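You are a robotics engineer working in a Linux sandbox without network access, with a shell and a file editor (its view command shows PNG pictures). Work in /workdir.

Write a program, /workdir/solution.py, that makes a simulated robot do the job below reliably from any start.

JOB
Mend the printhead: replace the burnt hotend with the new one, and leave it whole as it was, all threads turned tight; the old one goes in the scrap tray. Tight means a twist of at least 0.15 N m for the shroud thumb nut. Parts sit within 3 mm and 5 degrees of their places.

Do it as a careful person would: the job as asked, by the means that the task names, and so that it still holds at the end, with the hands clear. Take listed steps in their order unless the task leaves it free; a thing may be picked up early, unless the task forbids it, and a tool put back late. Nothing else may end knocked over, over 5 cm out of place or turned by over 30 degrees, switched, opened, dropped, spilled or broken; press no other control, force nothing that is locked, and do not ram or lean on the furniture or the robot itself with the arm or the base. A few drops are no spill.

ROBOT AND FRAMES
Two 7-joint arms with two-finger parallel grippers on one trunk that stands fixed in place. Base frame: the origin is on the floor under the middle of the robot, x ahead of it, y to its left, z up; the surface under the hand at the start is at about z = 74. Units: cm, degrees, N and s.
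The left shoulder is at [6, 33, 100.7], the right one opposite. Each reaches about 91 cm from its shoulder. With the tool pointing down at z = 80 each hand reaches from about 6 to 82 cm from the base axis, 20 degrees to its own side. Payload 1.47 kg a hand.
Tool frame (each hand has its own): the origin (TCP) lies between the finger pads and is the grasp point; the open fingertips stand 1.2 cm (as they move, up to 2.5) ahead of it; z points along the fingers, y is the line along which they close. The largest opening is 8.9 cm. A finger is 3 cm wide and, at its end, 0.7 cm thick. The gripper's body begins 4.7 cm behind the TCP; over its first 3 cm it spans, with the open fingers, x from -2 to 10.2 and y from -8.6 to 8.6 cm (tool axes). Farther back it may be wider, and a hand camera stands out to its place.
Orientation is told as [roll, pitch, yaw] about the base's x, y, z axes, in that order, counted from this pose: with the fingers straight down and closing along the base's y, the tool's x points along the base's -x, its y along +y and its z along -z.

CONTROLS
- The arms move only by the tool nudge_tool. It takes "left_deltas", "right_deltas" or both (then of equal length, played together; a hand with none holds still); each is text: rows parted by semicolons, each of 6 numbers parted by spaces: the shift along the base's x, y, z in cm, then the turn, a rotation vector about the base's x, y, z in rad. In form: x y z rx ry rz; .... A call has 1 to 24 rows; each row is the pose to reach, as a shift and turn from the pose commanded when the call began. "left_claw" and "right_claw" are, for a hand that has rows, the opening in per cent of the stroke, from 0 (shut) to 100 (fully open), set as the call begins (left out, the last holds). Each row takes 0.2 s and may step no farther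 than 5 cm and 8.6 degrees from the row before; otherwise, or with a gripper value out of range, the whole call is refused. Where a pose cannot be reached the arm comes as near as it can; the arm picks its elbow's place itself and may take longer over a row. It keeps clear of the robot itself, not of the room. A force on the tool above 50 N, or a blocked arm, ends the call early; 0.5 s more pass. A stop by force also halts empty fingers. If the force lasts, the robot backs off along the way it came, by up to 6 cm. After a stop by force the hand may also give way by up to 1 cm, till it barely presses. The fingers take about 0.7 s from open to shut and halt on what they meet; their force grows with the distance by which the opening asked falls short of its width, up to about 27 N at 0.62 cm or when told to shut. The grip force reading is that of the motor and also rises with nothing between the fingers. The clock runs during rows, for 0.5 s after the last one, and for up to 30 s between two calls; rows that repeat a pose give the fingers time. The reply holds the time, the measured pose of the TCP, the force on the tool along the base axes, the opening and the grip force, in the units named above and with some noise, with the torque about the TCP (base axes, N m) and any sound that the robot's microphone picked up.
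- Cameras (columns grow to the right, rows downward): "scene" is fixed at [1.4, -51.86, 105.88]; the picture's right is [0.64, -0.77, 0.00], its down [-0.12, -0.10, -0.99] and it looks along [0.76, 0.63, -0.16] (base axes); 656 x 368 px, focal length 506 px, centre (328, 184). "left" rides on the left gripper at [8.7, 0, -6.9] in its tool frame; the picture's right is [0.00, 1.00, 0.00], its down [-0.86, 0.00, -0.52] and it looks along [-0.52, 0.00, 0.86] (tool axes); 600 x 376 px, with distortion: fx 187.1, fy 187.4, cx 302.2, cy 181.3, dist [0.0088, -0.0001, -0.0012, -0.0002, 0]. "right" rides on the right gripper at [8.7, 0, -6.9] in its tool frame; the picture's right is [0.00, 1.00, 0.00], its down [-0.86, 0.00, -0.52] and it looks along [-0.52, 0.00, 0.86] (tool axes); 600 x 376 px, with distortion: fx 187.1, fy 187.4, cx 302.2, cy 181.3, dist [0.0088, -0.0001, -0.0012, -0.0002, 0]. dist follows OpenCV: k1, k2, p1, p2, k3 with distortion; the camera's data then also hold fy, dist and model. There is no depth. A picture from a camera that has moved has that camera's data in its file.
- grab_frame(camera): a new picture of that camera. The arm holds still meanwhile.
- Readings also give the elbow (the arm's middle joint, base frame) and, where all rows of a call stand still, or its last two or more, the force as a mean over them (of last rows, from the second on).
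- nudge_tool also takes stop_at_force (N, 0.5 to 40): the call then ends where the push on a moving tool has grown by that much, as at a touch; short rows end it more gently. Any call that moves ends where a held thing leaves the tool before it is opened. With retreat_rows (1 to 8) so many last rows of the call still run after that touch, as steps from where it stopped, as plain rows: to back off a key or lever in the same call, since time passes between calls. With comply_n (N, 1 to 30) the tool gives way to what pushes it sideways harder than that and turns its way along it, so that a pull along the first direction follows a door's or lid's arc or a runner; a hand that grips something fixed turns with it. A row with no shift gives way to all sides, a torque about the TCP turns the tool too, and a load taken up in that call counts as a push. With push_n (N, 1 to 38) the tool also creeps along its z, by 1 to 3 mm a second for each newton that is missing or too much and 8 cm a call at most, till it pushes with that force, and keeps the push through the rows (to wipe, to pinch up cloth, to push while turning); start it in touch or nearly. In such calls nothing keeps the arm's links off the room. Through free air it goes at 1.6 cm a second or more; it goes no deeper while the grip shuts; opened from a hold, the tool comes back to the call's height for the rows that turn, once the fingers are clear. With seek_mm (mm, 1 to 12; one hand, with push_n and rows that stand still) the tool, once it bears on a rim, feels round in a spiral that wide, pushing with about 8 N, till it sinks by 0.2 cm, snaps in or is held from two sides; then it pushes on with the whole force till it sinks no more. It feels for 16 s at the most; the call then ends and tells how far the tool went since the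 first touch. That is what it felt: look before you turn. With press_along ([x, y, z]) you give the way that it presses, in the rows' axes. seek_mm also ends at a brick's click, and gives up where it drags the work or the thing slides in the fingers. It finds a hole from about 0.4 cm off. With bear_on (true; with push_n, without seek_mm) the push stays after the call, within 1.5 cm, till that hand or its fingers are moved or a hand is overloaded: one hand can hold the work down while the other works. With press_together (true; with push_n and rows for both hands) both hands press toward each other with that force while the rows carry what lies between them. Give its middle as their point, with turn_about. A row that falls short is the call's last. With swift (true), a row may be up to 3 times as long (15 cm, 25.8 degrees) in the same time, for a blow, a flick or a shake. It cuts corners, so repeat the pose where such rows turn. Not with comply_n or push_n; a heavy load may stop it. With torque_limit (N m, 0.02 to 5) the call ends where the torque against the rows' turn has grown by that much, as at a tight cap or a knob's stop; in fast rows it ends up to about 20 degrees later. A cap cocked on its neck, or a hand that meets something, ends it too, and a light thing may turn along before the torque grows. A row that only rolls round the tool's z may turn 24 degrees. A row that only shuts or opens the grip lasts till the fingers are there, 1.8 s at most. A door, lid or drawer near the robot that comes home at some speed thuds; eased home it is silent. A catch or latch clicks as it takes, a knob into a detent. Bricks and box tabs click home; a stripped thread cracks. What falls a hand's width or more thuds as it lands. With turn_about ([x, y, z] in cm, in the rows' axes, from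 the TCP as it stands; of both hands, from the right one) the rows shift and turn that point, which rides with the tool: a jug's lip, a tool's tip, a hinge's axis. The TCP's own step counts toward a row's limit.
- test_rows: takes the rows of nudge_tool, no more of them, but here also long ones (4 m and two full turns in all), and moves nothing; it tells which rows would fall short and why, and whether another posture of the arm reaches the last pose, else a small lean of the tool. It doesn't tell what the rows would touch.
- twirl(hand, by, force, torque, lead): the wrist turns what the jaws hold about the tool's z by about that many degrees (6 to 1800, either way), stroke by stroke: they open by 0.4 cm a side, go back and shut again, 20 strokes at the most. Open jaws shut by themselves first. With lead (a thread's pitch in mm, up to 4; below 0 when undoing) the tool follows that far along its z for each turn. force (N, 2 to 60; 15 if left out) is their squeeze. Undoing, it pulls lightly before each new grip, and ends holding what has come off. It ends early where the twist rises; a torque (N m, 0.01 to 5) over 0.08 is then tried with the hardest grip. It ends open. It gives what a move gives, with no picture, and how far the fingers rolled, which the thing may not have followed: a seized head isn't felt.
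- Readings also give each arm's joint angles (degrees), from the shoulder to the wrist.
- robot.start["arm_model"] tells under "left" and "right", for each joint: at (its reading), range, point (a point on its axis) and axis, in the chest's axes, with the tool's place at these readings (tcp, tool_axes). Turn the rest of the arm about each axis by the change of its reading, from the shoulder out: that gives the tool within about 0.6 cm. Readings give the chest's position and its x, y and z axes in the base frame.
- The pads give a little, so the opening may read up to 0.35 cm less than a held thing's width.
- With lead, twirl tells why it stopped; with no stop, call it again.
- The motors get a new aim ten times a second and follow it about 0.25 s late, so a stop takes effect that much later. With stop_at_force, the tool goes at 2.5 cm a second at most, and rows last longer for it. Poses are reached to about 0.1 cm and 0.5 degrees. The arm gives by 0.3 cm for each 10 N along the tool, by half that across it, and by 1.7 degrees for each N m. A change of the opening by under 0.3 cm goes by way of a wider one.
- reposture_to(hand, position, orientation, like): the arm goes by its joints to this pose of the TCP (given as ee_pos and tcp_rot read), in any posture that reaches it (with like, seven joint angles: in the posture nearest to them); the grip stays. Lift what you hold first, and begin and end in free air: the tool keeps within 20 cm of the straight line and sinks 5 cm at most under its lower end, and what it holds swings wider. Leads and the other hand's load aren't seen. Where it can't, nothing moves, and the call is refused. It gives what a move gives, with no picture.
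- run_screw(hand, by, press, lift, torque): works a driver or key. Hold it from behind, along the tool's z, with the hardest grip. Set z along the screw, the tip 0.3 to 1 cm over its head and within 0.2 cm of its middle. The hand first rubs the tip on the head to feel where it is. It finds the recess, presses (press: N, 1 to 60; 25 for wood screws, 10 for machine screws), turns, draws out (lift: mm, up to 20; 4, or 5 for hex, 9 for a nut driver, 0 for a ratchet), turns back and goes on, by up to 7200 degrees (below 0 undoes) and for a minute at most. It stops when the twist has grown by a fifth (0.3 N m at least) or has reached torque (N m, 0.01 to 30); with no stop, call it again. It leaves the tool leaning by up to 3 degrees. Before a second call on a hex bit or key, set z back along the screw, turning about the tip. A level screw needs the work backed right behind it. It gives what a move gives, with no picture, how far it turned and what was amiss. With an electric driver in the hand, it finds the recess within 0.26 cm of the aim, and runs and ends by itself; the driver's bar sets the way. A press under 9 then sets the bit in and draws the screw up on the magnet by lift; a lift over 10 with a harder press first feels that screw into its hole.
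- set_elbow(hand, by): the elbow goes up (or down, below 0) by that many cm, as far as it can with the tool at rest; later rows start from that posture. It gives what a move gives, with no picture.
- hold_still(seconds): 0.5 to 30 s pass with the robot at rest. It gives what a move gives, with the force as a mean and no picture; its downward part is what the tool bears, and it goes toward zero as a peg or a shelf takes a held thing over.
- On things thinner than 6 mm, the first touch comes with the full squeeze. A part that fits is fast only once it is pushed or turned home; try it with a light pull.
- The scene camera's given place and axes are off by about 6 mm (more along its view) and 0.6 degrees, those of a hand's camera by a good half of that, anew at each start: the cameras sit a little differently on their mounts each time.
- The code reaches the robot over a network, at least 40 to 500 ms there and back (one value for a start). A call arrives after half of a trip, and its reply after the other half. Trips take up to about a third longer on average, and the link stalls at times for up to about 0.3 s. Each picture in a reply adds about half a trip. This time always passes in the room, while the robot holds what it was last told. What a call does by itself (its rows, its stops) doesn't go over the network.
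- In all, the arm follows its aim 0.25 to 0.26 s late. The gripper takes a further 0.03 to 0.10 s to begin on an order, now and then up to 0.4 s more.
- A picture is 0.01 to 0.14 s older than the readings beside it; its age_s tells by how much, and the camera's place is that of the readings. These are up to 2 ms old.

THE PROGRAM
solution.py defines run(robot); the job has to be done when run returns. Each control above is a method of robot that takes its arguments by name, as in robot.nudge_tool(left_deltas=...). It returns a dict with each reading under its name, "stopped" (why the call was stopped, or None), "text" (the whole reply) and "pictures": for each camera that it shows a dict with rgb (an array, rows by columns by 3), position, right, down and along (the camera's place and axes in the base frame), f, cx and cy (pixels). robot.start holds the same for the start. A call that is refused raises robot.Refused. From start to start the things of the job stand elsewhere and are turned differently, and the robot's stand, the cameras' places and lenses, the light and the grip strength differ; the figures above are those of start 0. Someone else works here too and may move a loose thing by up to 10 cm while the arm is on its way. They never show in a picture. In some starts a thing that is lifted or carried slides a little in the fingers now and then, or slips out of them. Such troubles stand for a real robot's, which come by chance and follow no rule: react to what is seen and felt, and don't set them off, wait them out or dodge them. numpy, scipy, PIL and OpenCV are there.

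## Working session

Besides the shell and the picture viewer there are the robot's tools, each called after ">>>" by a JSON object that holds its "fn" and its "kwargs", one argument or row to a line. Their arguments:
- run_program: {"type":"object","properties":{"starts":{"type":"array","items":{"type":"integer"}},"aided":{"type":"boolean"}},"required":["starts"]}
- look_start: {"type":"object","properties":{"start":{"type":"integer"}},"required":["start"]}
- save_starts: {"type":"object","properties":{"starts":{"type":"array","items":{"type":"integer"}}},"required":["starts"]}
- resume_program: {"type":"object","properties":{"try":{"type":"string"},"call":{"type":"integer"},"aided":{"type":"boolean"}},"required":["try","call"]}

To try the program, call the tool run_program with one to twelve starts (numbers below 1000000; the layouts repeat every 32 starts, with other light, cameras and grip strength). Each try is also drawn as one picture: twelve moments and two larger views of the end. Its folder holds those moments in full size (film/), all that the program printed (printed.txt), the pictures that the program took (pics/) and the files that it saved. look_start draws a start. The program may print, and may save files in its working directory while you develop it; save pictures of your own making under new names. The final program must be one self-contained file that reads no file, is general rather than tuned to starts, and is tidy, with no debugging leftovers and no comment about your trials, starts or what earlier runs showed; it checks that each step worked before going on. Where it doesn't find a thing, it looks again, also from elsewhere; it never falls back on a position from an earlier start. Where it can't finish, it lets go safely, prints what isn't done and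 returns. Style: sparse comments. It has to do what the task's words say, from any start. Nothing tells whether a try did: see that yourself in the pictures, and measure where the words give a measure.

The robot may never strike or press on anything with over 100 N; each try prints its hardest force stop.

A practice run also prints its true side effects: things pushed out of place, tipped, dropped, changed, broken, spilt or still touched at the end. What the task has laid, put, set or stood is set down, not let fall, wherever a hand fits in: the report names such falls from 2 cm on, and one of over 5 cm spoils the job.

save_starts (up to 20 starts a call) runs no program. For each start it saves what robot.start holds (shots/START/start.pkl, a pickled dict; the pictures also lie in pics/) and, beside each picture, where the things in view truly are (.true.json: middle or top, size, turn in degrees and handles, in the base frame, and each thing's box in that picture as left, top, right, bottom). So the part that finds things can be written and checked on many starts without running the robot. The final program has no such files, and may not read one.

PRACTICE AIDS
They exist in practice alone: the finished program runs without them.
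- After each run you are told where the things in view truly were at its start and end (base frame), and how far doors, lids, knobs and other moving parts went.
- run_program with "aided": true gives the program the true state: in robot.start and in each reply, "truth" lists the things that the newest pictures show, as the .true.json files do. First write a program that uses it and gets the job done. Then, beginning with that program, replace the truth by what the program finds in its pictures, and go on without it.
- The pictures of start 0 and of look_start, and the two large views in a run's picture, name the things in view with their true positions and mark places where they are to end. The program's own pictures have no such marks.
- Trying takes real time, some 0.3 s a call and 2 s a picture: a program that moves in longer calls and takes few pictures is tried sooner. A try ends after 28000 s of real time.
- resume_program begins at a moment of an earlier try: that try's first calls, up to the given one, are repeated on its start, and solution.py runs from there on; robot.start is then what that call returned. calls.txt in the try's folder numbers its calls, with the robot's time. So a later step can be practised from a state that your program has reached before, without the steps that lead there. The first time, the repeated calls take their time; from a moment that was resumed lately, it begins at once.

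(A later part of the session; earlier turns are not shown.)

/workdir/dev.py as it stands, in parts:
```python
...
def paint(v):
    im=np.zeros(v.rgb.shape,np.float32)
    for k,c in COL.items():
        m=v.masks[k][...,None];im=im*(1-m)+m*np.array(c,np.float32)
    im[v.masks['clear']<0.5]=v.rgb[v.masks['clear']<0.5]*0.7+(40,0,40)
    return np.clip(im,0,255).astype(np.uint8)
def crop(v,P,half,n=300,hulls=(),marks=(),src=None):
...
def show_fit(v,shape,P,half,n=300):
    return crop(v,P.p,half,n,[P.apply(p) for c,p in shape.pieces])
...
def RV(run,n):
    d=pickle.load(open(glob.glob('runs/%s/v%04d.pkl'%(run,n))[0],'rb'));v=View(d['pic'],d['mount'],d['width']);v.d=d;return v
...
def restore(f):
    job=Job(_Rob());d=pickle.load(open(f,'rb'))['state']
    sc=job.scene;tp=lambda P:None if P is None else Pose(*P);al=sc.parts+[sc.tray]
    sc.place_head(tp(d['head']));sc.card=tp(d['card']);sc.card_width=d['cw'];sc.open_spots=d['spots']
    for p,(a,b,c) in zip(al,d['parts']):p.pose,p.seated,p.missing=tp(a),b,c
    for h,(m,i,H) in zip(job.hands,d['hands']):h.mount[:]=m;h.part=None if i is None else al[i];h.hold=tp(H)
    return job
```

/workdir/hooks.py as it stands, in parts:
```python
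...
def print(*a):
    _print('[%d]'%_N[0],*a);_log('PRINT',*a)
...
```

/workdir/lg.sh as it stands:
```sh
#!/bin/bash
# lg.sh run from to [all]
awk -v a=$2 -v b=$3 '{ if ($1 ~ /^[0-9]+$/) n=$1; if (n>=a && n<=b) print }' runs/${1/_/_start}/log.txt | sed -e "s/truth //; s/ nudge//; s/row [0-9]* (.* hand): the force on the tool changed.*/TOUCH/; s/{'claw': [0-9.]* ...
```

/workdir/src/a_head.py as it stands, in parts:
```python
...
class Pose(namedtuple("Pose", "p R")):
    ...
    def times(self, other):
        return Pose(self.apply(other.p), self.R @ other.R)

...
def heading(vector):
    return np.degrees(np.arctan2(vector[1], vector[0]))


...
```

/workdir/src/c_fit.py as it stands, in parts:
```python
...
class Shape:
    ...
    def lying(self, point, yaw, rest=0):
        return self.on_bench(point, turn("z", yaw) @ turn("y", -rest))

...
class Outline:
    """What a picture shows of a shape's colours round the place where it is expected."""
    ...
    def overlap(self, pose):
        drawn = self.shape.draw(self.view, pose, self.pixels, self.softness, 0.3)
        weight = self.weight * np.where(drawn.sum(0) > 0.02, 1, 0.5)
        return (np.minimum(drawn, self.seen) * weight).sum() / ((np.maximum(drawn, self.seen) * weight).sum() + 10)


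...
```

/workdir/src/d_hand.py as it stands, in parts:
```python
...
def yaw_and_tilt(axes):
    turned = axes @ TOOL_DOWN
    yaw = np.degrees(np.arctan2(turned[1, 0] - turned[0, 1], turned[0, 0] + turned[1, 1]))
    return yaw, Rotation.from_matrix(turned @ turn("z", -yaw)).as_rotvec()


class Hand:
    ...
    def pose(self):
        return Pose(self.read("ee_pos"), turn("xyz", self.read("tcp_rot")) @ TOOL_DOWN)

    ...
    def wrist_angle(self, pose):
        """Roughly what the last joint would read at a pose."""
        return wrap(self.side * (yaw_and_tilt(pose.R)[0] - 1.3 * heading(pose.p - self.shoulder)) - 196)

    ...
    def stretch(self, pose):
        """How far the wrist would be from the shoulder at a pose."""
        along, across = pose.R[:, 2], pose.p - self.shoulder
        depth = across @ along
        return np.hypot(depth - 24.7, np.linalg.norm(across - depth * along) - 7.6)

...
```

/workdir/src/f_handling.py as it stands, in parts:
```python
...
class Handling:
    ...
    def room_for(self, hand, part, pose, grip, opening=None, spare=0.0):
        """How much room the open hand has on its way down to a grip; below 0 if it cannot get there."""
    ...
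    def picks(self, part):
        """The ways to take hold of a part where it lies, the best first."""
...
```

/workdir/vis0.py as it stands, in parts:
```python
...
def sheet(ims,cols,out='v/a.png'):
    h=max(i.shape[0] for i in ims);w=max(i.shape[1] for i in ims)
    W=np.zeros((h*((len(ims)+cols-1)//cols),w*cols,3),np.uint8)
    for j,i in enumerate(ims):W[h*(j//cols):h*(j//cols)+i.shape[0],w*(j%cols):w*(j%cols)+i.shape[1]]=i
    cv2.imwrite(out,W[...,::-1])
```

```bash
cd /workdir && cp /tmp/sol_026.py solution.py; ./lg.sh 026_127 85 235 | grep -E "==|PRINT|STEP|burnt hotend \[" | awk '!(/burnt hotend \[/ && $3==last){print} /burnt hotend \[/{last=$3}' | cut -c1-200
```

```text
   burnt hotend [66.2,5.5,78.0] -90.0 0 [76.9,79.1] in tool [-8.25,1.55,5.32]
     == recognise cpu 2.1 ([57.89,0.8,74.85],'x',[0.76,-0.65,0.0],'z',[0.0,0.0,1.0])
STEP 4 take_off_shroud after call 91 real 394
     == take fan shroud left (0,False,0,0) cost 0.3
STEP 5 scrap_old_hotend after call 101 real 412
     == plan cpu 0.1 ('burnt hotend','left','cost 0.3',(0,False,0,0),'to','[57.6,-17.24,75.5] y0.0',True)
     == take burnt hotend left (0,False,0,0) cost 0.3
PRINT Trying again: DROP burnt hotend at [-2.7,-7.1,8.5].
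     == find_fins cpu 0.7 (0.059,'[71.29,7.66,75.2] y-1.7')
   burnt hotend [52.4,-2.7,75.1] 126.0 180 [74.0,76.2] in tool [0.83,0.12,8.18]
     == recognise cpu 2.4 ([52.6,-2.68,74.64],'x',[0.82,0.56,0.12],'z',[-0.14,0.0,0.99])
     == recognise cpu 1.9 ([57.9,0.82,74.85],'x',[0.75,-0.66,0.0],'z',[0.0,0.0,1.0])
     == plan cpu 0.2 ('burnt hotend','left','cost 2.9',(0,True,-14,0),'to','[51.99,-3.76,75.1] y32.4',False)
     == take burnt hotend left (0,True,-14,0) cost 2.9
   burnt hotend [51.7,-3.9,75.1] 131.0 180 [74.0,76.2] in tool [-1.78,0.15,14.46]
     == recognise cpu 2.1 ([51.91,-3.89,74.62],'x',[0.77,0.63,0.13],'z',[-0.16,-0.0,0.99])
PRINT Trying again: the burnt hotend is not yet in hand.
     == plan cpu 0.1 ('burnt hotend','left','cost 3.2',(0,True,-25,0),'to','[51.99,-3.76,75.1] y21.7',False)
     == take burnt hotend left (0,True,-25,0) cost 3.2
   burnt hotend [51.8,-4.1,75.1] 125.0 180 [74.0,76.2] in tool [-1.9,-0.16,14.43]
     == recognise cpu 2.0 ([52.03,-4.06,74.63],'x',[0.83,0.55,0.12],'z',[-0.14,0.01,0.99])
PRINT Trying again: the burnt hotend is not yet in hand.
     == plan cpu 0.1 ('burnt hotend','left','cost 2.9',(0,True,-14,0),'to','[51.99,-3.76,75.1] y31.2',False)
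     == take burnt hotend left (0,True,-14,0) cost 2.9
   burnt hotend [51.5,-3.7,75.1] 130.0 180 [74.0,76.2] in tool [-1.63,0.0,14.28]
     == recognise cpu 1.8 ([51.74,-3.7,74.65],'x',[0.78,0.61,0.13],'z',[-0.15,-0.02,0.99])
PRINT Trying again: the burnt hotend is not yet in hand.
     == plan cpu 0.1 ('burnt hotend','left','cost 3.3',(0,True,-25,0),'to','[51.99,-3.76,75.1] y20.7',False)
     == take burnt hotend left (0,True,-25,0) cost 3.3
   burnt hotend [51.5,-3.8,75.1] 123.0 180 [74.0,76.2] in tool [-1.79,-0.13,14.35]
     == recognise cpu 1.9 ([51.72,-3.75,74.63],'x',[0.85,0.52,0.1],'z',[-0.11,0.0,0.99])
PRINT Trying again: the burnt hotend is not yet in hand.
     == plan cpu 0.2 ('burnt hotend','left','cost 2.7',(0,True,-14,0),'to','[51.99,-3.76,75.1] y29.6',False)
     == take burnt hotend left (0,True,-14,0) cost 2.7
     == plan cpu 0.4 ('burnt hotend','left','cost 0.2',(0,False,0,0),'to','[57.6,-17.24,75.5] y0.0',True)
     == take burnt hotend left (0,False,0,0) cost 0.2
   burnt hotend [51.7,-3.8,75.1] 126.0 180 [74.0,76.2] in tool [-0.24,0.12,6.58]
   burnt hotend [57.5,-17.3,79.1] 105.0 180 [78.0,80.2] in tool [-0.55,-0.01,2.27]
     == search cpu 0.1 [57.57,-17.21,75.4] y103.2
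   burnt hotend [57.5,-17.2,75.5] 90.0 180 [74.4,76.6] in tool [-0.52,0.12,6.78]
     == search cpu 0.1 [57.56,-17.17,75.4] y103.5
STEP 6 fit_new_hotend after call 232 real 694
     == plan cpu 0.2 ('new hotend','left','cost 6.4',(0,False,0,0),'to','[66.45,5.5,78.0] y-0.3',True)
     == take new hotend left (0,False,0,0) cost 6.4
```

```bash
cd /workdir && for r in 109 125 127; do echo == $r; ./lg.sh 026_$r 20 500 | grep -E "== (plan|recog)|PRINT|STEP" | cut -c1-150 | sed -e 's/cpu [0-9.]* //'; done
```

```text
== 109
PRINT Trying again: DROP in lift thumb nut at [-0.0,4.8,8.0].
     == recognise ([66.54,10.38,80.92],'x',[-1.0,0.04,-0.01],'z',[-0.02,-0.1,0.99])
     == recognise ([66.03,17.04,74.85],'x',[-0.99,0.12,0.0],'z',[0.0,0.0,1.0])
STEP 3 take_off_nut after call 52 real 211
PRINT Trying again: DROP in lift thumb nut at [-0.0,-4.9,8.8].
     == recognise ([66.36,-9.67,75.08],'x',[-0.0,-0.0,1.0],'z',[0.92,0.38,0.0])
     == recognise ([60.43,-7.81,75.1],'x',[0.01,1.0,0.0],'z',[0.0,0.0,1.0])
STEP 4 take_off_shroud after call 82 real 375
STEP 5 scrap_old_hotend after call 95 real 394
     == plan ('burnt hotend','left','cost 0.3',(0,False,0,0),'to','[56.95,15.74,75.1] y-0.0',False)
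     == plan ('burnt hotend','right','cost 1.3',(0,False,0,0),'to','[72.3,-18.22,75.5] y15.0',True)
STEP 6 fit_new_hotend after call 125 real 444
     == plan ('new hotend','left','cost 0.0',(0,False,0,0),'to','[66.54,5.53,78.0] y-0.0',True)
PRINT Trying again: DROP new hotend at [-3.9,-8.5,5.9].
     == recognise ([62.72,-11.34,75.1],'x',[0.93,-0.36,0.0],'z',[0.0,0.0,1.0])
     == recognise ([66.38,-9.68,75.08],'x',[-0.0,-0.0,1.0],'z',[0.92,0.39,0.0])
     == plan ('new hotend','left','cost 1.1',(0,False,0,0),'to','[66.54,5.53,78.0] y-0.0',True)
STEP 7 fit_shroud after call 173 real 544
     == plan ('fan shroud','left','cost 0.3',(0,False,0,0),'to','[66.54,5.53,79.1] y-0.0',True)
PRINT Trying again: DROP fan shroud at [-4.4,-0.1,6.8].
     == recognise ([53.81,2.99,75.4],'x',[0.91,0.41,0.0],'z',[0.0,0.0,-1.0])
     == plan ('fan shroud','left','cost 3.2',(180,True,-25,0),'to','[53.95,2.24,80.08] y-90.0 t[-75.0,-0.0]',True)
     == recognise ([52.05,2.34,75.4],'x',[0.03,1.0,0.0],'z',[0.0,0.0,1.0])
     == plan ('fan shroud','left','cost 0.0',(0,False,0,0),'to','[66.54,5.53,79.1] y-0.0',True)
STEP 8 fit_nut after call 226 real 691
     == plan ('thumb nut','left','cost 0.0',(0,False,0,0),'to','[66.54,10.33,80.35] y90.0',True)
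STEP 9 fit_nut after call 239 real 745
     == plan ('thumb nut','right','cost 3.0',(90,True,0,-0.9),'to','[62.95,-14.26,75.08] y-97.1 t[-0.0,-90.0]',False)
     == recognise ([62.69,-13.97,75.08],'x',[0.0,0.0,1.0],'z',[-0.47,-0.88,0.0])
PRINT Trying again: the thumb nut is not yet in hand.
     == plan ('thumb nut','right','cost 1.0',(-90,False,0,0),'to','[61.45,-14.26,75.08] y-148.3 t[0.0,90.0]',False)
PRINT Trying again: DROP thumb nut at [-4.0,-19.7,4.1].
     == recognise ([64.04,-10.53,75.08],'x',[0.0,0.0,1.0],'z',[-0.51,-0.86,0.0])
     == plan ('thumb nut','left','cost 0.8',(90,True,-25,0),'to','[53.95,-2.26,75.08] y59.2 t[-0.0,-90.0]',False)
     == recognise ([53.73,-2.05,75.08],'x',[0.0,0.0,1.0],'z',[-0.52,-0.85,0.0])
PRINT Trying again: the thumb nut is not yet in hand.
     == plan ('thumb nut','left','cost 3.3',(90,False,-25,0),'to','[53.95,-2.26,75.58] y165.0 t[0.0,-15.0]',True)
     == recognise ([53.51,-2.27,74.85],'x',[0.02,-1.0,0.0],'z',[0.0,0.0,1.0])
     == plan ('thumb nut','left','cost 0.0',(0,False,0,0),'to','[66.54,0.73,80.35] y90.0',True)
PRINT The printhead is mended.
== 125
PRINT Trying again: DROP thumb nut at [0.3,7.8,7.9].
     == recognise ([66.86,24.84,75.08],'x',[-0.0,0.0,1.0],'z',[0.73,-0.68,0.0])
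STEP 3 take_off_nut after call 35 real 172
STEP 4 take_off_shroud after call 51 real 313
PRINT Trying again: DROP fan shroud at [-10.1,5.3,3.8].
     == recognise ([56.34,11.42,75.4],'x',[0.99,-0.17,0.0],'z',[0.0,0.0,1.0])
STEP 5 scrap_old_hotend after call 67 real 342
     == plan ('burnt hotend','left','cost 0.3',(0,False,0,0),'to','[61.74,-11.99,75.5] y0.0',True)
PRINT Trying again: DROP burnt hotend at [-2.1,-8.1,7.5].
     == recognise ([58.02,0.27,74.85],'x',[0.74,-0.68,0.0],'z',[0.0,0.0,1.0])
     == plan ('burnt hotend','left','cost 9.4',(0,False,0,0),'to','[61.74,-11.99,75.5] y0.0',True)
STEP 6 fit_new_hotend after call 107 real 405
     == plan ('new hotend','left','cost 0.0',(0,False,0,0),'to','[66.47,5.49,78.0] y-0.4',True)
STEP 7 fit_shroud after call 127 real 436
     == plan ('fan shroud','left','cost 0.2',(0,False,0,0),'to','[66.47,5.49,79.1] y-0.4',True)
PRINT Trying again: DROP fan shroud at [-6.5,3.8,6.6].
     == recognise ([56.65,16.27,75.4],'x',[-0.31,0.95,0.0],'z',[0.0,0.0,1.0])
     == plan ('fan shroud','left','cost 0.0',(0,False,0,0),'to','[66.47,5.49,79.1] y-0.4',True)
STEP 8 fit_nut after call 157 real 507
     == plan ('thumb nut','left','cost 0.0',(90,False,0,0),'to','[66.99,24.35,75.08] y121.9 t[-0.0,-90.0]',False)
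     == recognise ([66.95,24.41,75.08],'x',[-0.0,0.0,1.0],'z',[0.73,-0.68,0.0])
PRINT Trying again: the thumb nut is not yet in hand.
     == plan ('thumb nut','left','cost 0.0',(90,False,0,0),'to','[66.99,24.35,75.08] y121.8 t[-0.0,-90.0]',False)
     == recognise ([66.94,24.44,75.08],'x',[-0.0,0.0,1.0],'z',[0.73,-0.68,0.0])
PRINT Trying again: the thumb nut is not yet in hand.
     == plan ('thumb nut','left','cost 0.0',(90,False,0,0),'to','[66.99,24.35,75.08] y121.9 t[0.0,-90.0]',False)
PRINT Trying again: DROP thumb nut at [0.4,18.8,4.2].
     == recognise ([66.63,24.24,75.08],'x',[-0.0,0.0,1.0],'z',[0.75,-0.67,0.0])
     == plan ('thumb nut','left','cost 0.0',(90,False,0,0),'to','[63.99,22.85,75.08] y138.2 t[0.0,-90.0]',False)
     == recognise ([63.96,22.89,74.85],'x',[-0.74,0.67,0.0],'z',[-0.0,0.0,-1.0])
PRINT Trying again: the thumb nut is not yet in hand.
     == plan ('thumb nut','left','cost 3.2',(180,True,-25,0),'to','[63.99,22.85,75.84] y90.0 t[-75.0,0.0]',True)
     == recognise ([63.49,23.17,75.08],'x',[-0.0,0.0,1.0],'z',[1.0,-0.01,0.0])
     == plan ('thumb nut','left','cost 5.4',(90,False,-25,0),'to','[63.99,22.85,75.58] y180.0 t[0.0,-15.0]',True)
     == recognise ([63.53,22.85,74.85],'x',[0.13,-0.99,0.0],'z',[0.0,0.0,1.0])
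     == plan ('thumb nut','left','cost 0.0',(0,False,0,0),'to','[66.5,10.29,80.35] y89.6',True)
STEP 9 fit_nut after call 279 real 807
     == plan ('thumb nut','left','cost 0.0',(0,False,0,0),'to','[66.44,0.69,80.35] y89.6',True)
PRINT The printhead is mended.
== 127
     == recognise ([74.48,5.03,75.1],'x',[-0.58,-0.82,0.0],'z',[0.0,0.0,1.0])
STEP 3 take_off_nut after call 39 real 190
PRINT Trying again: DROP thumb nut at [0.0,-4.8,8.4].
     == recognise None
     == recognise ([66.49,0.71,80.89],'x',[-1.0,-0.05,-0.02],'z',[-0.02,-0.02,1.0])
     == recognise ([57.89,0.8,74.85],'x',[0.76,-0.65,0.0],'z',[0.0,0.0,1.0])
STEP 4 take_off_shroud after call 91 real 394
STEP 5 scrap_old_hotend after call 101 real 412
     == plan ('burnt hotend','left','cost 0.3',(0,False,0,0),'to','[57.6,-17.24,75.5] y0.0',True)
PRINT Trying again: DROP burnt hotend at [-2.7,-7.1,8.5].
     == recognise ([52.6,-2.68,74.64],'x',[0.82,0.56,0.12],'z',[-0.14,0.0,0.99])
     == recognise ([57.9,0.82,74.85],'x',[0.75,-0.66,0.0],'z',[0.0,0.0,1.0])
     == plan ('burnt hotend','left','cost 2.9',(0,True,-14,0),'to','[51.99,-3.76,75.1] y32.4',False)
     == recognise ([51.91,-3.89,74.62],'x',[0.77,0.63,0.13],'z',[-0.16,-0.0,0.99])
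PRINT Trying again: the burnt hotend is not yet in hand.
     == plan ('burnt hotend','left','cost 3.2',(0,True,-25,0),'to','[51.99,-3.76,75.1] y21.7',False)
     == recognise ([52.03,-4.06,74.63],'x',[0.83,0.55,0.12],'z',[-0.14,0.01,0.99])
PRINT Trying again: the burnt hotend is not yet in hand.
     == plan ('burnt hotend','left','cost 2.9',(0,True,-14,0),'to','[51.99,-3.76,75.1] y31.2',False)
     == recognise ([51.74,-3.7,74.65],'x',[0.78,0.61,0.13],'z',[-0.15,-0.02,0.99])
PRINT Trying again: the burnt hotend is not yet in hand.
     == plan ('burnt hotend','left','cost 3.3',(0,True,-25,0),'to','[51.99,-3.76,75.1] y20.7',False)
     == recognise ([51.72,-3.75,74.63],'x',[0.85,0.52,0.1],'z',[-0.11,0.0,0.99])
PRINT Trying again: the burnt hotend is not yet in hand.
     == plan ('burnt hotend','left','cost 2.7',(0,True,-14,0),'to','[51.99,-3.76,75.1] y29.6',False)
     == plan ('burnt hotend','left','cost 0.2',(0,False,0,0),'to','[57.6,-17.24,75.5] y0.0',True)
STEP 6 fit_new_hotend after call 232 real 694
     == plan ('new hotend','left','cost 6.4',(0,False,0,0),'to','[66.45,5.5,78.0] y-0.3',True)
STEP 7 fit_shroud after call 251 real 742
     == plan ('fan shroud','left','cost 0.3',(0,False,0,0),'to','[66.45,5.5,79.1] y-0.3',True)
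PRINT Trying again: DROP fan shroud at [-7.0,3.8,7.0].
     == recognise ([58.81,9.84,75.4],'x',[-0.99,0.14,0.0],'z',[-0.0,0.0,-1.0])
     == plan ('fan shroud','left','cost 0.1',(180,True,0,0),'to','[56.49,11.24,75.4] y-8.1',False)
     == recognise ([56.46,11.17,75.4],'x',[0.99,-0.15,0.0],'z',[0.0,-0.0,-1.0])
PRINT Trying again: the fan shroud is not yet in hand.
     == plan ('fan shroud','left','cost 3.2',(180,True,-25,0),'to','[56.49,11.24,80.08] y-90.0 t[-75.0,-0.0]',True)
     == recognise ([54.22,11.46,75.4],'x',[-0.07,-1.0,0.0],'z',[0.0,0.0,1.0])
     == plan ('fan shroud','left','cost 0.1',(0,False,0,0),'to','[66.45,5.5,79.1] y-0.3',True)
STEP 8 fit_nut after call 320 real 959
     == plan ('thumb nut','left','cost 0.0',(0,False,0,0),'to','[66.48,10.3,80.35] y89.7',True)
STEP 9 fit_nut after call 333 real 998
     == plan ('thumb nut','left','cost 0.0',(0,False,0,0),'to','[66.42,0.7,80.35] y89.7',True)
PRINT Trying again: DROP thumb nut at [-2.8,-4.7,7.9].
     == recognise ([49.76,1.06,74.85],'x',[0.76,-0.65,0.0],'z',[0.0,-0.0,-1.0])
     == plan ('thumb nut','left','cost 3.2',(180,True,-25,0),'to','[51.99,2.24,75.84] y90.0 t[-75.0,0.0]',True)
     == recognise ([51.5,2.29,75.08],'x',[-0.0,-0.0,1.0],'z',[1.0,0.01,0.0])
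     == plan ('thumb nut','left','cost 0.0',(-90,True,0,0),'to','[51.99,2.24,75.08] y-29.6 t[0.0,90.0]',False)
     == recognise ([51.91,2.42,75.08],'x',[-0.0,0.0,1.0],'z',[0.9,-0.44,0.0])
PRINT Trying again: the thumb nut is not yet in hand.
     == plan ('thumb nut','left','cost 0.1',(-90,True,0,0),'to','[51.99,2.24,75.08] y-41.4 t[-0.0,90.0]',False)
     == recognise ([52.05,2.24,75.08],'x',[-0.0,0.0,1.0],'z',[0.78,-0.63,0.0])
PRINT Trying again: the thumb nut is not yet in hand.
     == plan ('thumb nut','left','cost 3.3',(90,False,-25,0),'to','[51.99,2.24,75.58] y180.0 t[0.0,-15.0]',True)
     == recognise ([51.34,2.17,74.85],'x',[-0.03,-1.0,0.0],'z',[0.0,0.0,1.0])
     == plan ('thumb nut','left','cost 0.0',(0,False,0,0),'to','[66.42,0.7,80.35] y89.7',True)
PRINT The printhead is mended.
```

```bash
cd /workdir && cat mock2.py; sed -n 40,70p dev.py; cat > /tmp/t.py <<'E'
from dev import *
job=restore('runs/026_start125/step8.pkl');sc=job.scene;n=sc.nuts[0]
print(n.pose)
for p in job.picks(n)[:14]:
    t=p.pose.times(p.grip.pose)
    print('%.2f'%p.cost,p.hand.name,p.grip[2:],p.opening,t.p.round(1),np.round(yaw_and_tilt(t.R)[0]),'%.1f'%p.hand.stretch(t),round(p.hand.wrist_angle(t)),'%.2f'%job.room_for(p.hand,n,p.pose,p.grip))
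print([('%.2f'%p.cost,p.hand.name) for p in job.picks(n) if p.grip[2:]==(90,False,-25,0)])
E
python3 /tmp/t.py
```

```text
"""random drop poses: does the planner get the part home?"""
from mock import *
import io,contextlib
def settle_on_head(sc,part,P):
    for z in np.arange(9,0,-.1):
        Q=Pose(np.r_[P.p[:2],P.p[2]+z],P.R)
        if sc.clearance(Q.apply(part.shape.points),part).min()<0: return Q.shifted(UP*.12)
    return P
seed=int(sys.argv[1]);bad=0
for i in range(seed,seed+int(sys.argv[2])):
    rng=np.random.default_rng(i);s=int(rng.integers(32));job=make(s);sc=job.scene;S=steps(job)
    k=int(rng.choice([3,4,5,6,7]));part={3:sc.burnt,4:sc.new,5:sc.shroud,6:sc.nuts[0],7:sc.nuts[1]}[k]
    for st in S[:k]: job.attempt(*st)
    rest=int(rng.choice(part.shape.rests))
    xy=sc.head.p+[rng.uniform(-14,5),rng.uniform(-13,13),0]
    P=part.shape.lying(xy,rng.uniform(0,360),rest);P=settle_on_head(sc,part,P)
    part.pose,part.seated,part.missing=P,False,True;job.log.clear();job.rob.notes.clear();job.rob.t=0;t=time.process_time()
    b=io.StringIO()
    with contextlib.redirect_stdout(b):
        try: job.attempt(*S[k]);res='ok'
        except GiveUp as e: res='GIVEUP '+str(e)[:20]
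    print(i,'L%d'%s,part.name,rest,sc.head.local(P.p).round(1),'yaw %d'%(heading(P.R[:,1])-90),res,'cpu %.0f sim %.0f'%(time.process_time()-t,job.rob.t),' '.join(job.log).replace(', ',',')[:90],sorted(set(job.rob.notes))[:2],set(l[14:] for l in b.getvalue().splitlines() if 'not yet' not in l) or '',flush=True)
    def __init__(s): s.start=pickle.load(open('shots/0/start.pkl','rb'))
def restore(f):
    job=Job(_Rob());d=pickle.load(open(f,'rb'))['state']
    sc=job.scene;tp=lambda P:None if P is None else Pose(*P);al=sc.parts+[sc.tray]
    sc.place_head(tp(d['head']));sc.card=tp(d['card']);sc.card_width=d['cw'];sc.open_spots=d['spots']
    for p,(a,b,c) in zip(al,d['parts']):p.pose,p.seated,p.missing=tp(a),b,c
    for h,(m,i,H) in zip(job.hands,d['hands']):h.mount[:]=m;h.part=None if i is None else al[i];h.hold=tp(H)
    return job
Pose(p=array([66.86182257, 24.83888135, 75.08      ]), R=array([[-1.62151971e-16, -6.83161253e-01,  7.30267555e-01],
       [ 1.51692271e-16, -7.30267555e-01, -6.83161253e-01],
       [ 1.00000000e+00,  0.00000000e+00,  2.22044605e-16]]))
0.02 left (90, False, 0, 0) 4.199999999999999 [66.9 24.8 77.2] 137.0 53.8 -49 3.00
0.34 left (-90, True, 0, 0) 3.7 [66.9 24.8 77.1] 47.0 53.8 -139 3.00
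0.38 left (90, True, 0, 0) 3.7 [66.9 24.8 77.1] -133.0 53.8 41 2.82
0.74 left (-90, False, 0, 0) 4.199999999999999 [66.9 24.8 77.2] -43.0 53.8 131 3.00
0.96 left (-90, True, 25, 0) 3.7 [66.8 24.7 77.5] 47.0 52.5 -139 3.00
0.96 left (-90, True, -25, 0) 3.7 [67.  25.  77.5] 47.0 55.2 -139 3.00
1.01 left (90, True, 25, 0) 3.7 [67.  25.  77.5] -133.0 55.2 41 1.92
1.01 left (90, True, -25, 0) 3.7 [66.8 24.7 77.5] -133.0 52.5 41 3.00
1.77 left (90, False, 14, 0) 4.199999999999999 [66.4 25.3 77.2] 137.0 48.7 -50 3.00
1.78 left (90, False, -14, 0) 4.199999999999999 [67.3 24.4 77.2] 137.0 59.5 -49 1.30
1.82 left (90, False, 0, 0.9) 4.199999999999999 [66.2 25.5 77.2] 137.0 53.1 -50 3.00
1.83 left (90, False, 0, -0.9) 4.199999999999999 [67.5 24.2 77.2] 137.0 54.6 -49 3.00
2.08 left (-90, True, -14, 0) 3.7 [66.4 24.4 77.1] 47.0 50.3 -139 3.00
2.09 left (-90, True, 14, 0) 3.7 [67.3 25.3 77.1] 47.0 58.0 -140 3.00
[]
```

```bash
cd /workdir && ./lg.sh 026_125 157 182 | grep -v "fit green" | cut -c1-170
```

```text
 157 look left
   new hotend [66.2,5.5,78.0] -90.0 0 [76.9,79.1] in tool [-0.19,-0.06,7.08]
   fan shroud [66.5,5.4,79.1] -90.0 0 [77.7,80.5] in tool [0.08,0.03,5.97]
   fit orange [66.44,5.41,79.1] y0.3 moved [-0.03,-0.08,0.0] score 0.70
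STEP 8 fit_nut after call 157 real 507
     == plan cpu 0.3 ('thumb nut','left','cost 0.0',(90,False,0,0),'to','[66.99,24.35,75.08] y121.9 t[-0.0,-90.0]',False)
     == take thumb nut left (90,False,0,0) cost 0.0
 158  652.9 l 11 [66.86,24.81,81.8] y137.0 w 5.2 F [0.5,0.0,-0.3] J7 -33.4   
 159 look left
   nut [66.9,24.8,74.8] 24.0 180 [74.0,75.7] in tool [0.02,0.0,7.0]
 160  654.7 l 3 [66.92,24.78,80.3] y142.3 w 4.19 F [0.3,0.0,-0.2] J7 -28.9   
 161  657.2 l 9 [67.0,24.6,77.28] y142.2 w 4.19 F [-0.1,-0.5,0.0] J7 -28.6 {'force': 5.0}  
 162  658.7 l 2 [67.0,24.61,77.31] y142.2 w 2.15 F [-0.1,0.4,0.2] J7 -28.6   
 163  660.9 l 7 [66.99,24.39,79.87] y122.3 w 2.15 F [-0.2,0.0,-0.3] J7 -46.1   
 164  662.8 l 6 [67.09,24.23,78.17] y122.3 w 2.15 F [-0.1,-0.2,0.0] J7 -45.8 {'force': 3.0}  
 165  665.3 l 15 [67.1,24.21,77.32] y122.3 w 2.15 F [0.2,-0.2,0.9] J7 -45.7 {'force': 2.5}   TOUCH
 166  666.6 l 2 [67.1,24.21,77.31] y122.3 w 3.34 F [-1.3,-0.7,0.0] J7 -45.7   
 167  668.3 l 5 [67.07,24.29,81.68] y122.3 w 3.34 F [0.3,0.4,-0.7] J7 -46.1   
 168  671.7 l 13 [65.75,22.57,89.56] y49.7 w 8.86 F [0.3,-0.4,0.6] J7 -112.6   
 169 look left
 170  674.0 l 6 [67.6,25.06,83.4] y50.1 w 8.86 F [0.5,-0.1,0.4] J7 -113.9   
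 171 look left
 172  678.1 l 15 [66.11,25.03,83.21] y140.2 w 8.86 F [0.0,0.2,-0.9] J7 -30.7   
 173 look left
 174  682.2 l 15 [66.28,23.39,83.38] y-130.1 w 8.86 F [0.3,0.2,-0.6] J7 53.8   
 175 look left
     == recognise cpu 1.4 ([66.95,24.41,75.08],'x',[-0.0,0.0,1.0],'z',[0.73,-0.68,0.0])
PRINT Trying again: the thumb nut is not yet in hand.
     == plan cpu 0.2 ('thumb nut','left','cost 0.0',(90,False,0,0),'to','[66.99,24.35,75.08] y121.8 t[-0.0,-90.0]',False)
     == take thumb nut left (90,False,0,0) cost 0.0
 176  688.4 l 15 [67.03,24.36,81.78] y136.5 w 5.27 F [-0.1,0.1,-0.5] J7 -33.1   
 177 look left
 178  690.1 l 3 [66.95,24.35,80.23] y131.4 w 4.27 F [0.2,0.2,0.2] J7 -37.3   
 179  692.6 l 9 [67.07,24.26,77.14] y131.4 w 4.27 F [-0.5,0.6,0.4] J7 -37.0 {'force': 5.0}  
 180  694.2 l 2 [67.09,24.3,77.19] y131.4 w 2.16 F [-0.6,-0.4,-0.1] J7 -37.0   
 181  696.3 l 7 [66.97,24.29,79.86] y121.6 w 2.16 F [0.7,0.4,-0.3] J7 -46.5   
 182  698.2 l 6 [67.03,24.36,78.06] y121.6 w 2.16 F [0.0,-0.4,-0.5] J7 -46.3 {'force': 3.0}  
```

```bash
cd /workdir && ./lg.sh 026_125 175 175 | cut -c1-150; ./lg.sh 026_125 189 215 | grep -E "fit green|nut \[|recog" | cut -c1-150; cat > /tmp/t.py <<'E'
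from dev import *
ims=[]
for run,ns,P in (('026_start125',(171,173,175),(67.05,24.25,74.85)),):
  for n in ns:
    v=RV(run,n);ims+=[crop(v,P,2.2,280),crop(v,P,2.2,280,src=paint(v))]
sheet(ims,6) if False else cv2.imwrite('v/a.png',np.hstack(ims)[...,::-1])
E
python3 /tmp/t.py
```

```text
 175 look left
   fit green [66.99,24.38,74.85] y-43.7 moved [0.02,-0.01,0.0] score 0.65
   fit green [66.95,24.41,75.08] y136.8 t[-0.0,-90.0] moved [-0.03,0.03,0.0] score 0.74
   fit green [66.96,24.4,74.85] y133.7 moved [0.0,-0.0,0.0] score 0.73
     == recognise cpu 1.4 ([66.95,24.41,75.08],'x',[-0.0,0.0,1.0],'z',[0.73,-0.68,0.0])
PRINT Trying again: the thumb nut is not yet in hand.
     == plan cpu 0.2 ('thumb nut','left','cost 0.0',(90,False,0,0),'to','[66.99,24.35,75.08] y121.8 t[-0.0,-90.0]',False)
     == take thumb nut left (90,False,0,0) cost 0.0
   fit green [66.97,24.42,74.85] y85.7 moved [0.02,-0.02,0.0] score 0.65
   fit green [66.94,24.44,75.08] y136.9 t[0.0,-90.0] moved [-0.03,0.03,0.0] score 0.73
   fit green [66.94,24.44,74.85] y99.6 moved [-0.0,-0.01,0.0] score 0.72
     == recognise cpu 1.5 ([66.94,24.44,75.08],'x',[-0.0,0.0,1.0],'z',[0.73,-0.68,0.0])
   fit green [67.02,24.3,75.08] y140.7 t[0.0,-90.0] moved [0.08,-0.14,0.0] score 0.65
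   nut [66.7,24.2,74.8] -23.0 180 [74.0,75.7] in tool [-1.78,0.23,14.81]
   nut [66.7,24.2,74.8] -23.0 180 [74.0,75.7] in tool [0.87,-0.15,8.46]
   nut [66.7,24.2,74.8] -23.0 180 [74.0,75.7] in tool [1.09,0.04,8.49]
   nut [66.7,24.2,74.8] -23.0 180 [74.0,75.7] in tool [1.2,-0.04,8.6]
   fit green [66.66,24.21,74.85] y-5.1 moved [0.02,-0.01,0.0] score 0.65
   fit green [66.63,24.24,75.08] y138.2 t[-0.0,-90.0] moved [-0.02,0.02,0.0] score 0.73
   fit green [66.64,24.23,74.85] y140.6 moved [0.0,-0.0,0.0] score 0.73
     == recognise cpu 1.3 ([66.63,24.24,75.08],'x',[-0.0,0.0,1.0],'z',[0.75,-0.67,0.0])
   nut [66.7,24.2,74.8] -23.0 180 [74.0,75.7] in tool [0.03,0.05,6.89]
   fit green [66.71,24.11,75.08] y153.7 t[0.0,-90.0] moved [0.08,-0.13,0.0] score 0.66
```

View /workdir/v/a.png

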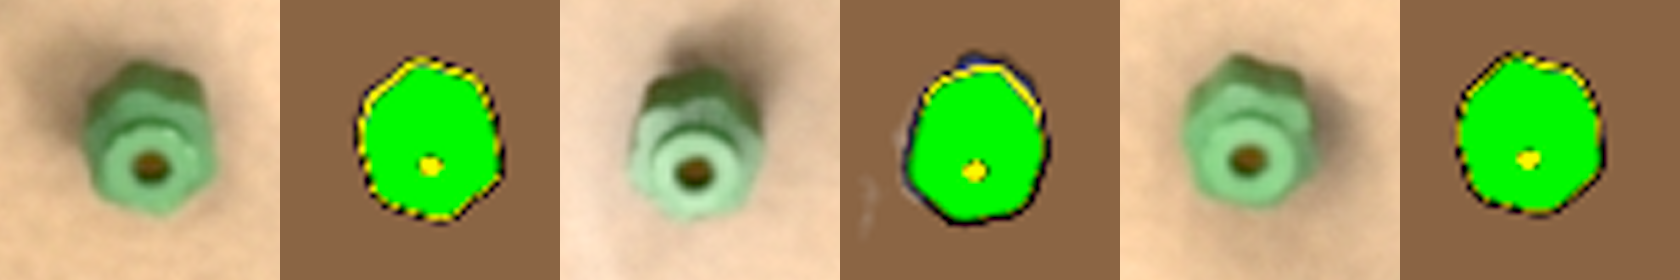

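```bash
cd /workdir && cat > /tmp/t.py <<'E'
from dev import *
ims=[];ims2=[]
vs=[RV('026_start125',n) for n in (171,173,175)]
A=NUT.lying((66.96,24.4),0,180);B=NUT.lying((66.95,24.41),heading(-np.array([0.73,-0.68])),90)
for v in vs: ims+=[show_fit(v,NUT,A,1.9,280),show_fit(v,NUT,B,1.9,280)]
print([round(Outline(NUT,v,P,.8).overlap(P),2) for P in (A,B) for v in vs])
vs=[RV('026_start120',n) for n in (47,49,51)]
sc=restore('runs/026_start120/step4.pkl').scene;A=sc.nuts[1].pose;print(A)
B=NUT.lying(A.p,0,180)
for v in vs: ims2+=[show_fit(v,NUT,A,1.9,280),show_fit(v,NUT,B,1.9,280)]
print([round(Outline(NUT,v,P,.8).overlap(P),2) for P in (A,B) for v in vs])
cv2.imwrite('v/a.png',np.vstack([np.hstack(ims),np.hstack(ims2)])[...,::-1])
E
python3 /tmp/t.py
```

```text
[np.float64(0.72), np.float64(0.71), np.float64(0.75), np.float64(0.78), np.float64(0.66), np.float64(0.78)]
Pose(p=array([60.77624569, 35.77107131, 75.08      ]), R=array([[-2.19906310e-16,  1.38446050e-01,  9.90369977e-01],
       [-3.07411986e-17, -9.90369977e-01,  1.38446050e-01],
       [ 1.00000000e+00,  0.00000000e+00,  2.22044605e-16]]))
[np.float64(0.8), np.float64(0.76), np.float64(0.82), np.float64(0.66), np.float64(0.63), np.float64(0.61)]
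```

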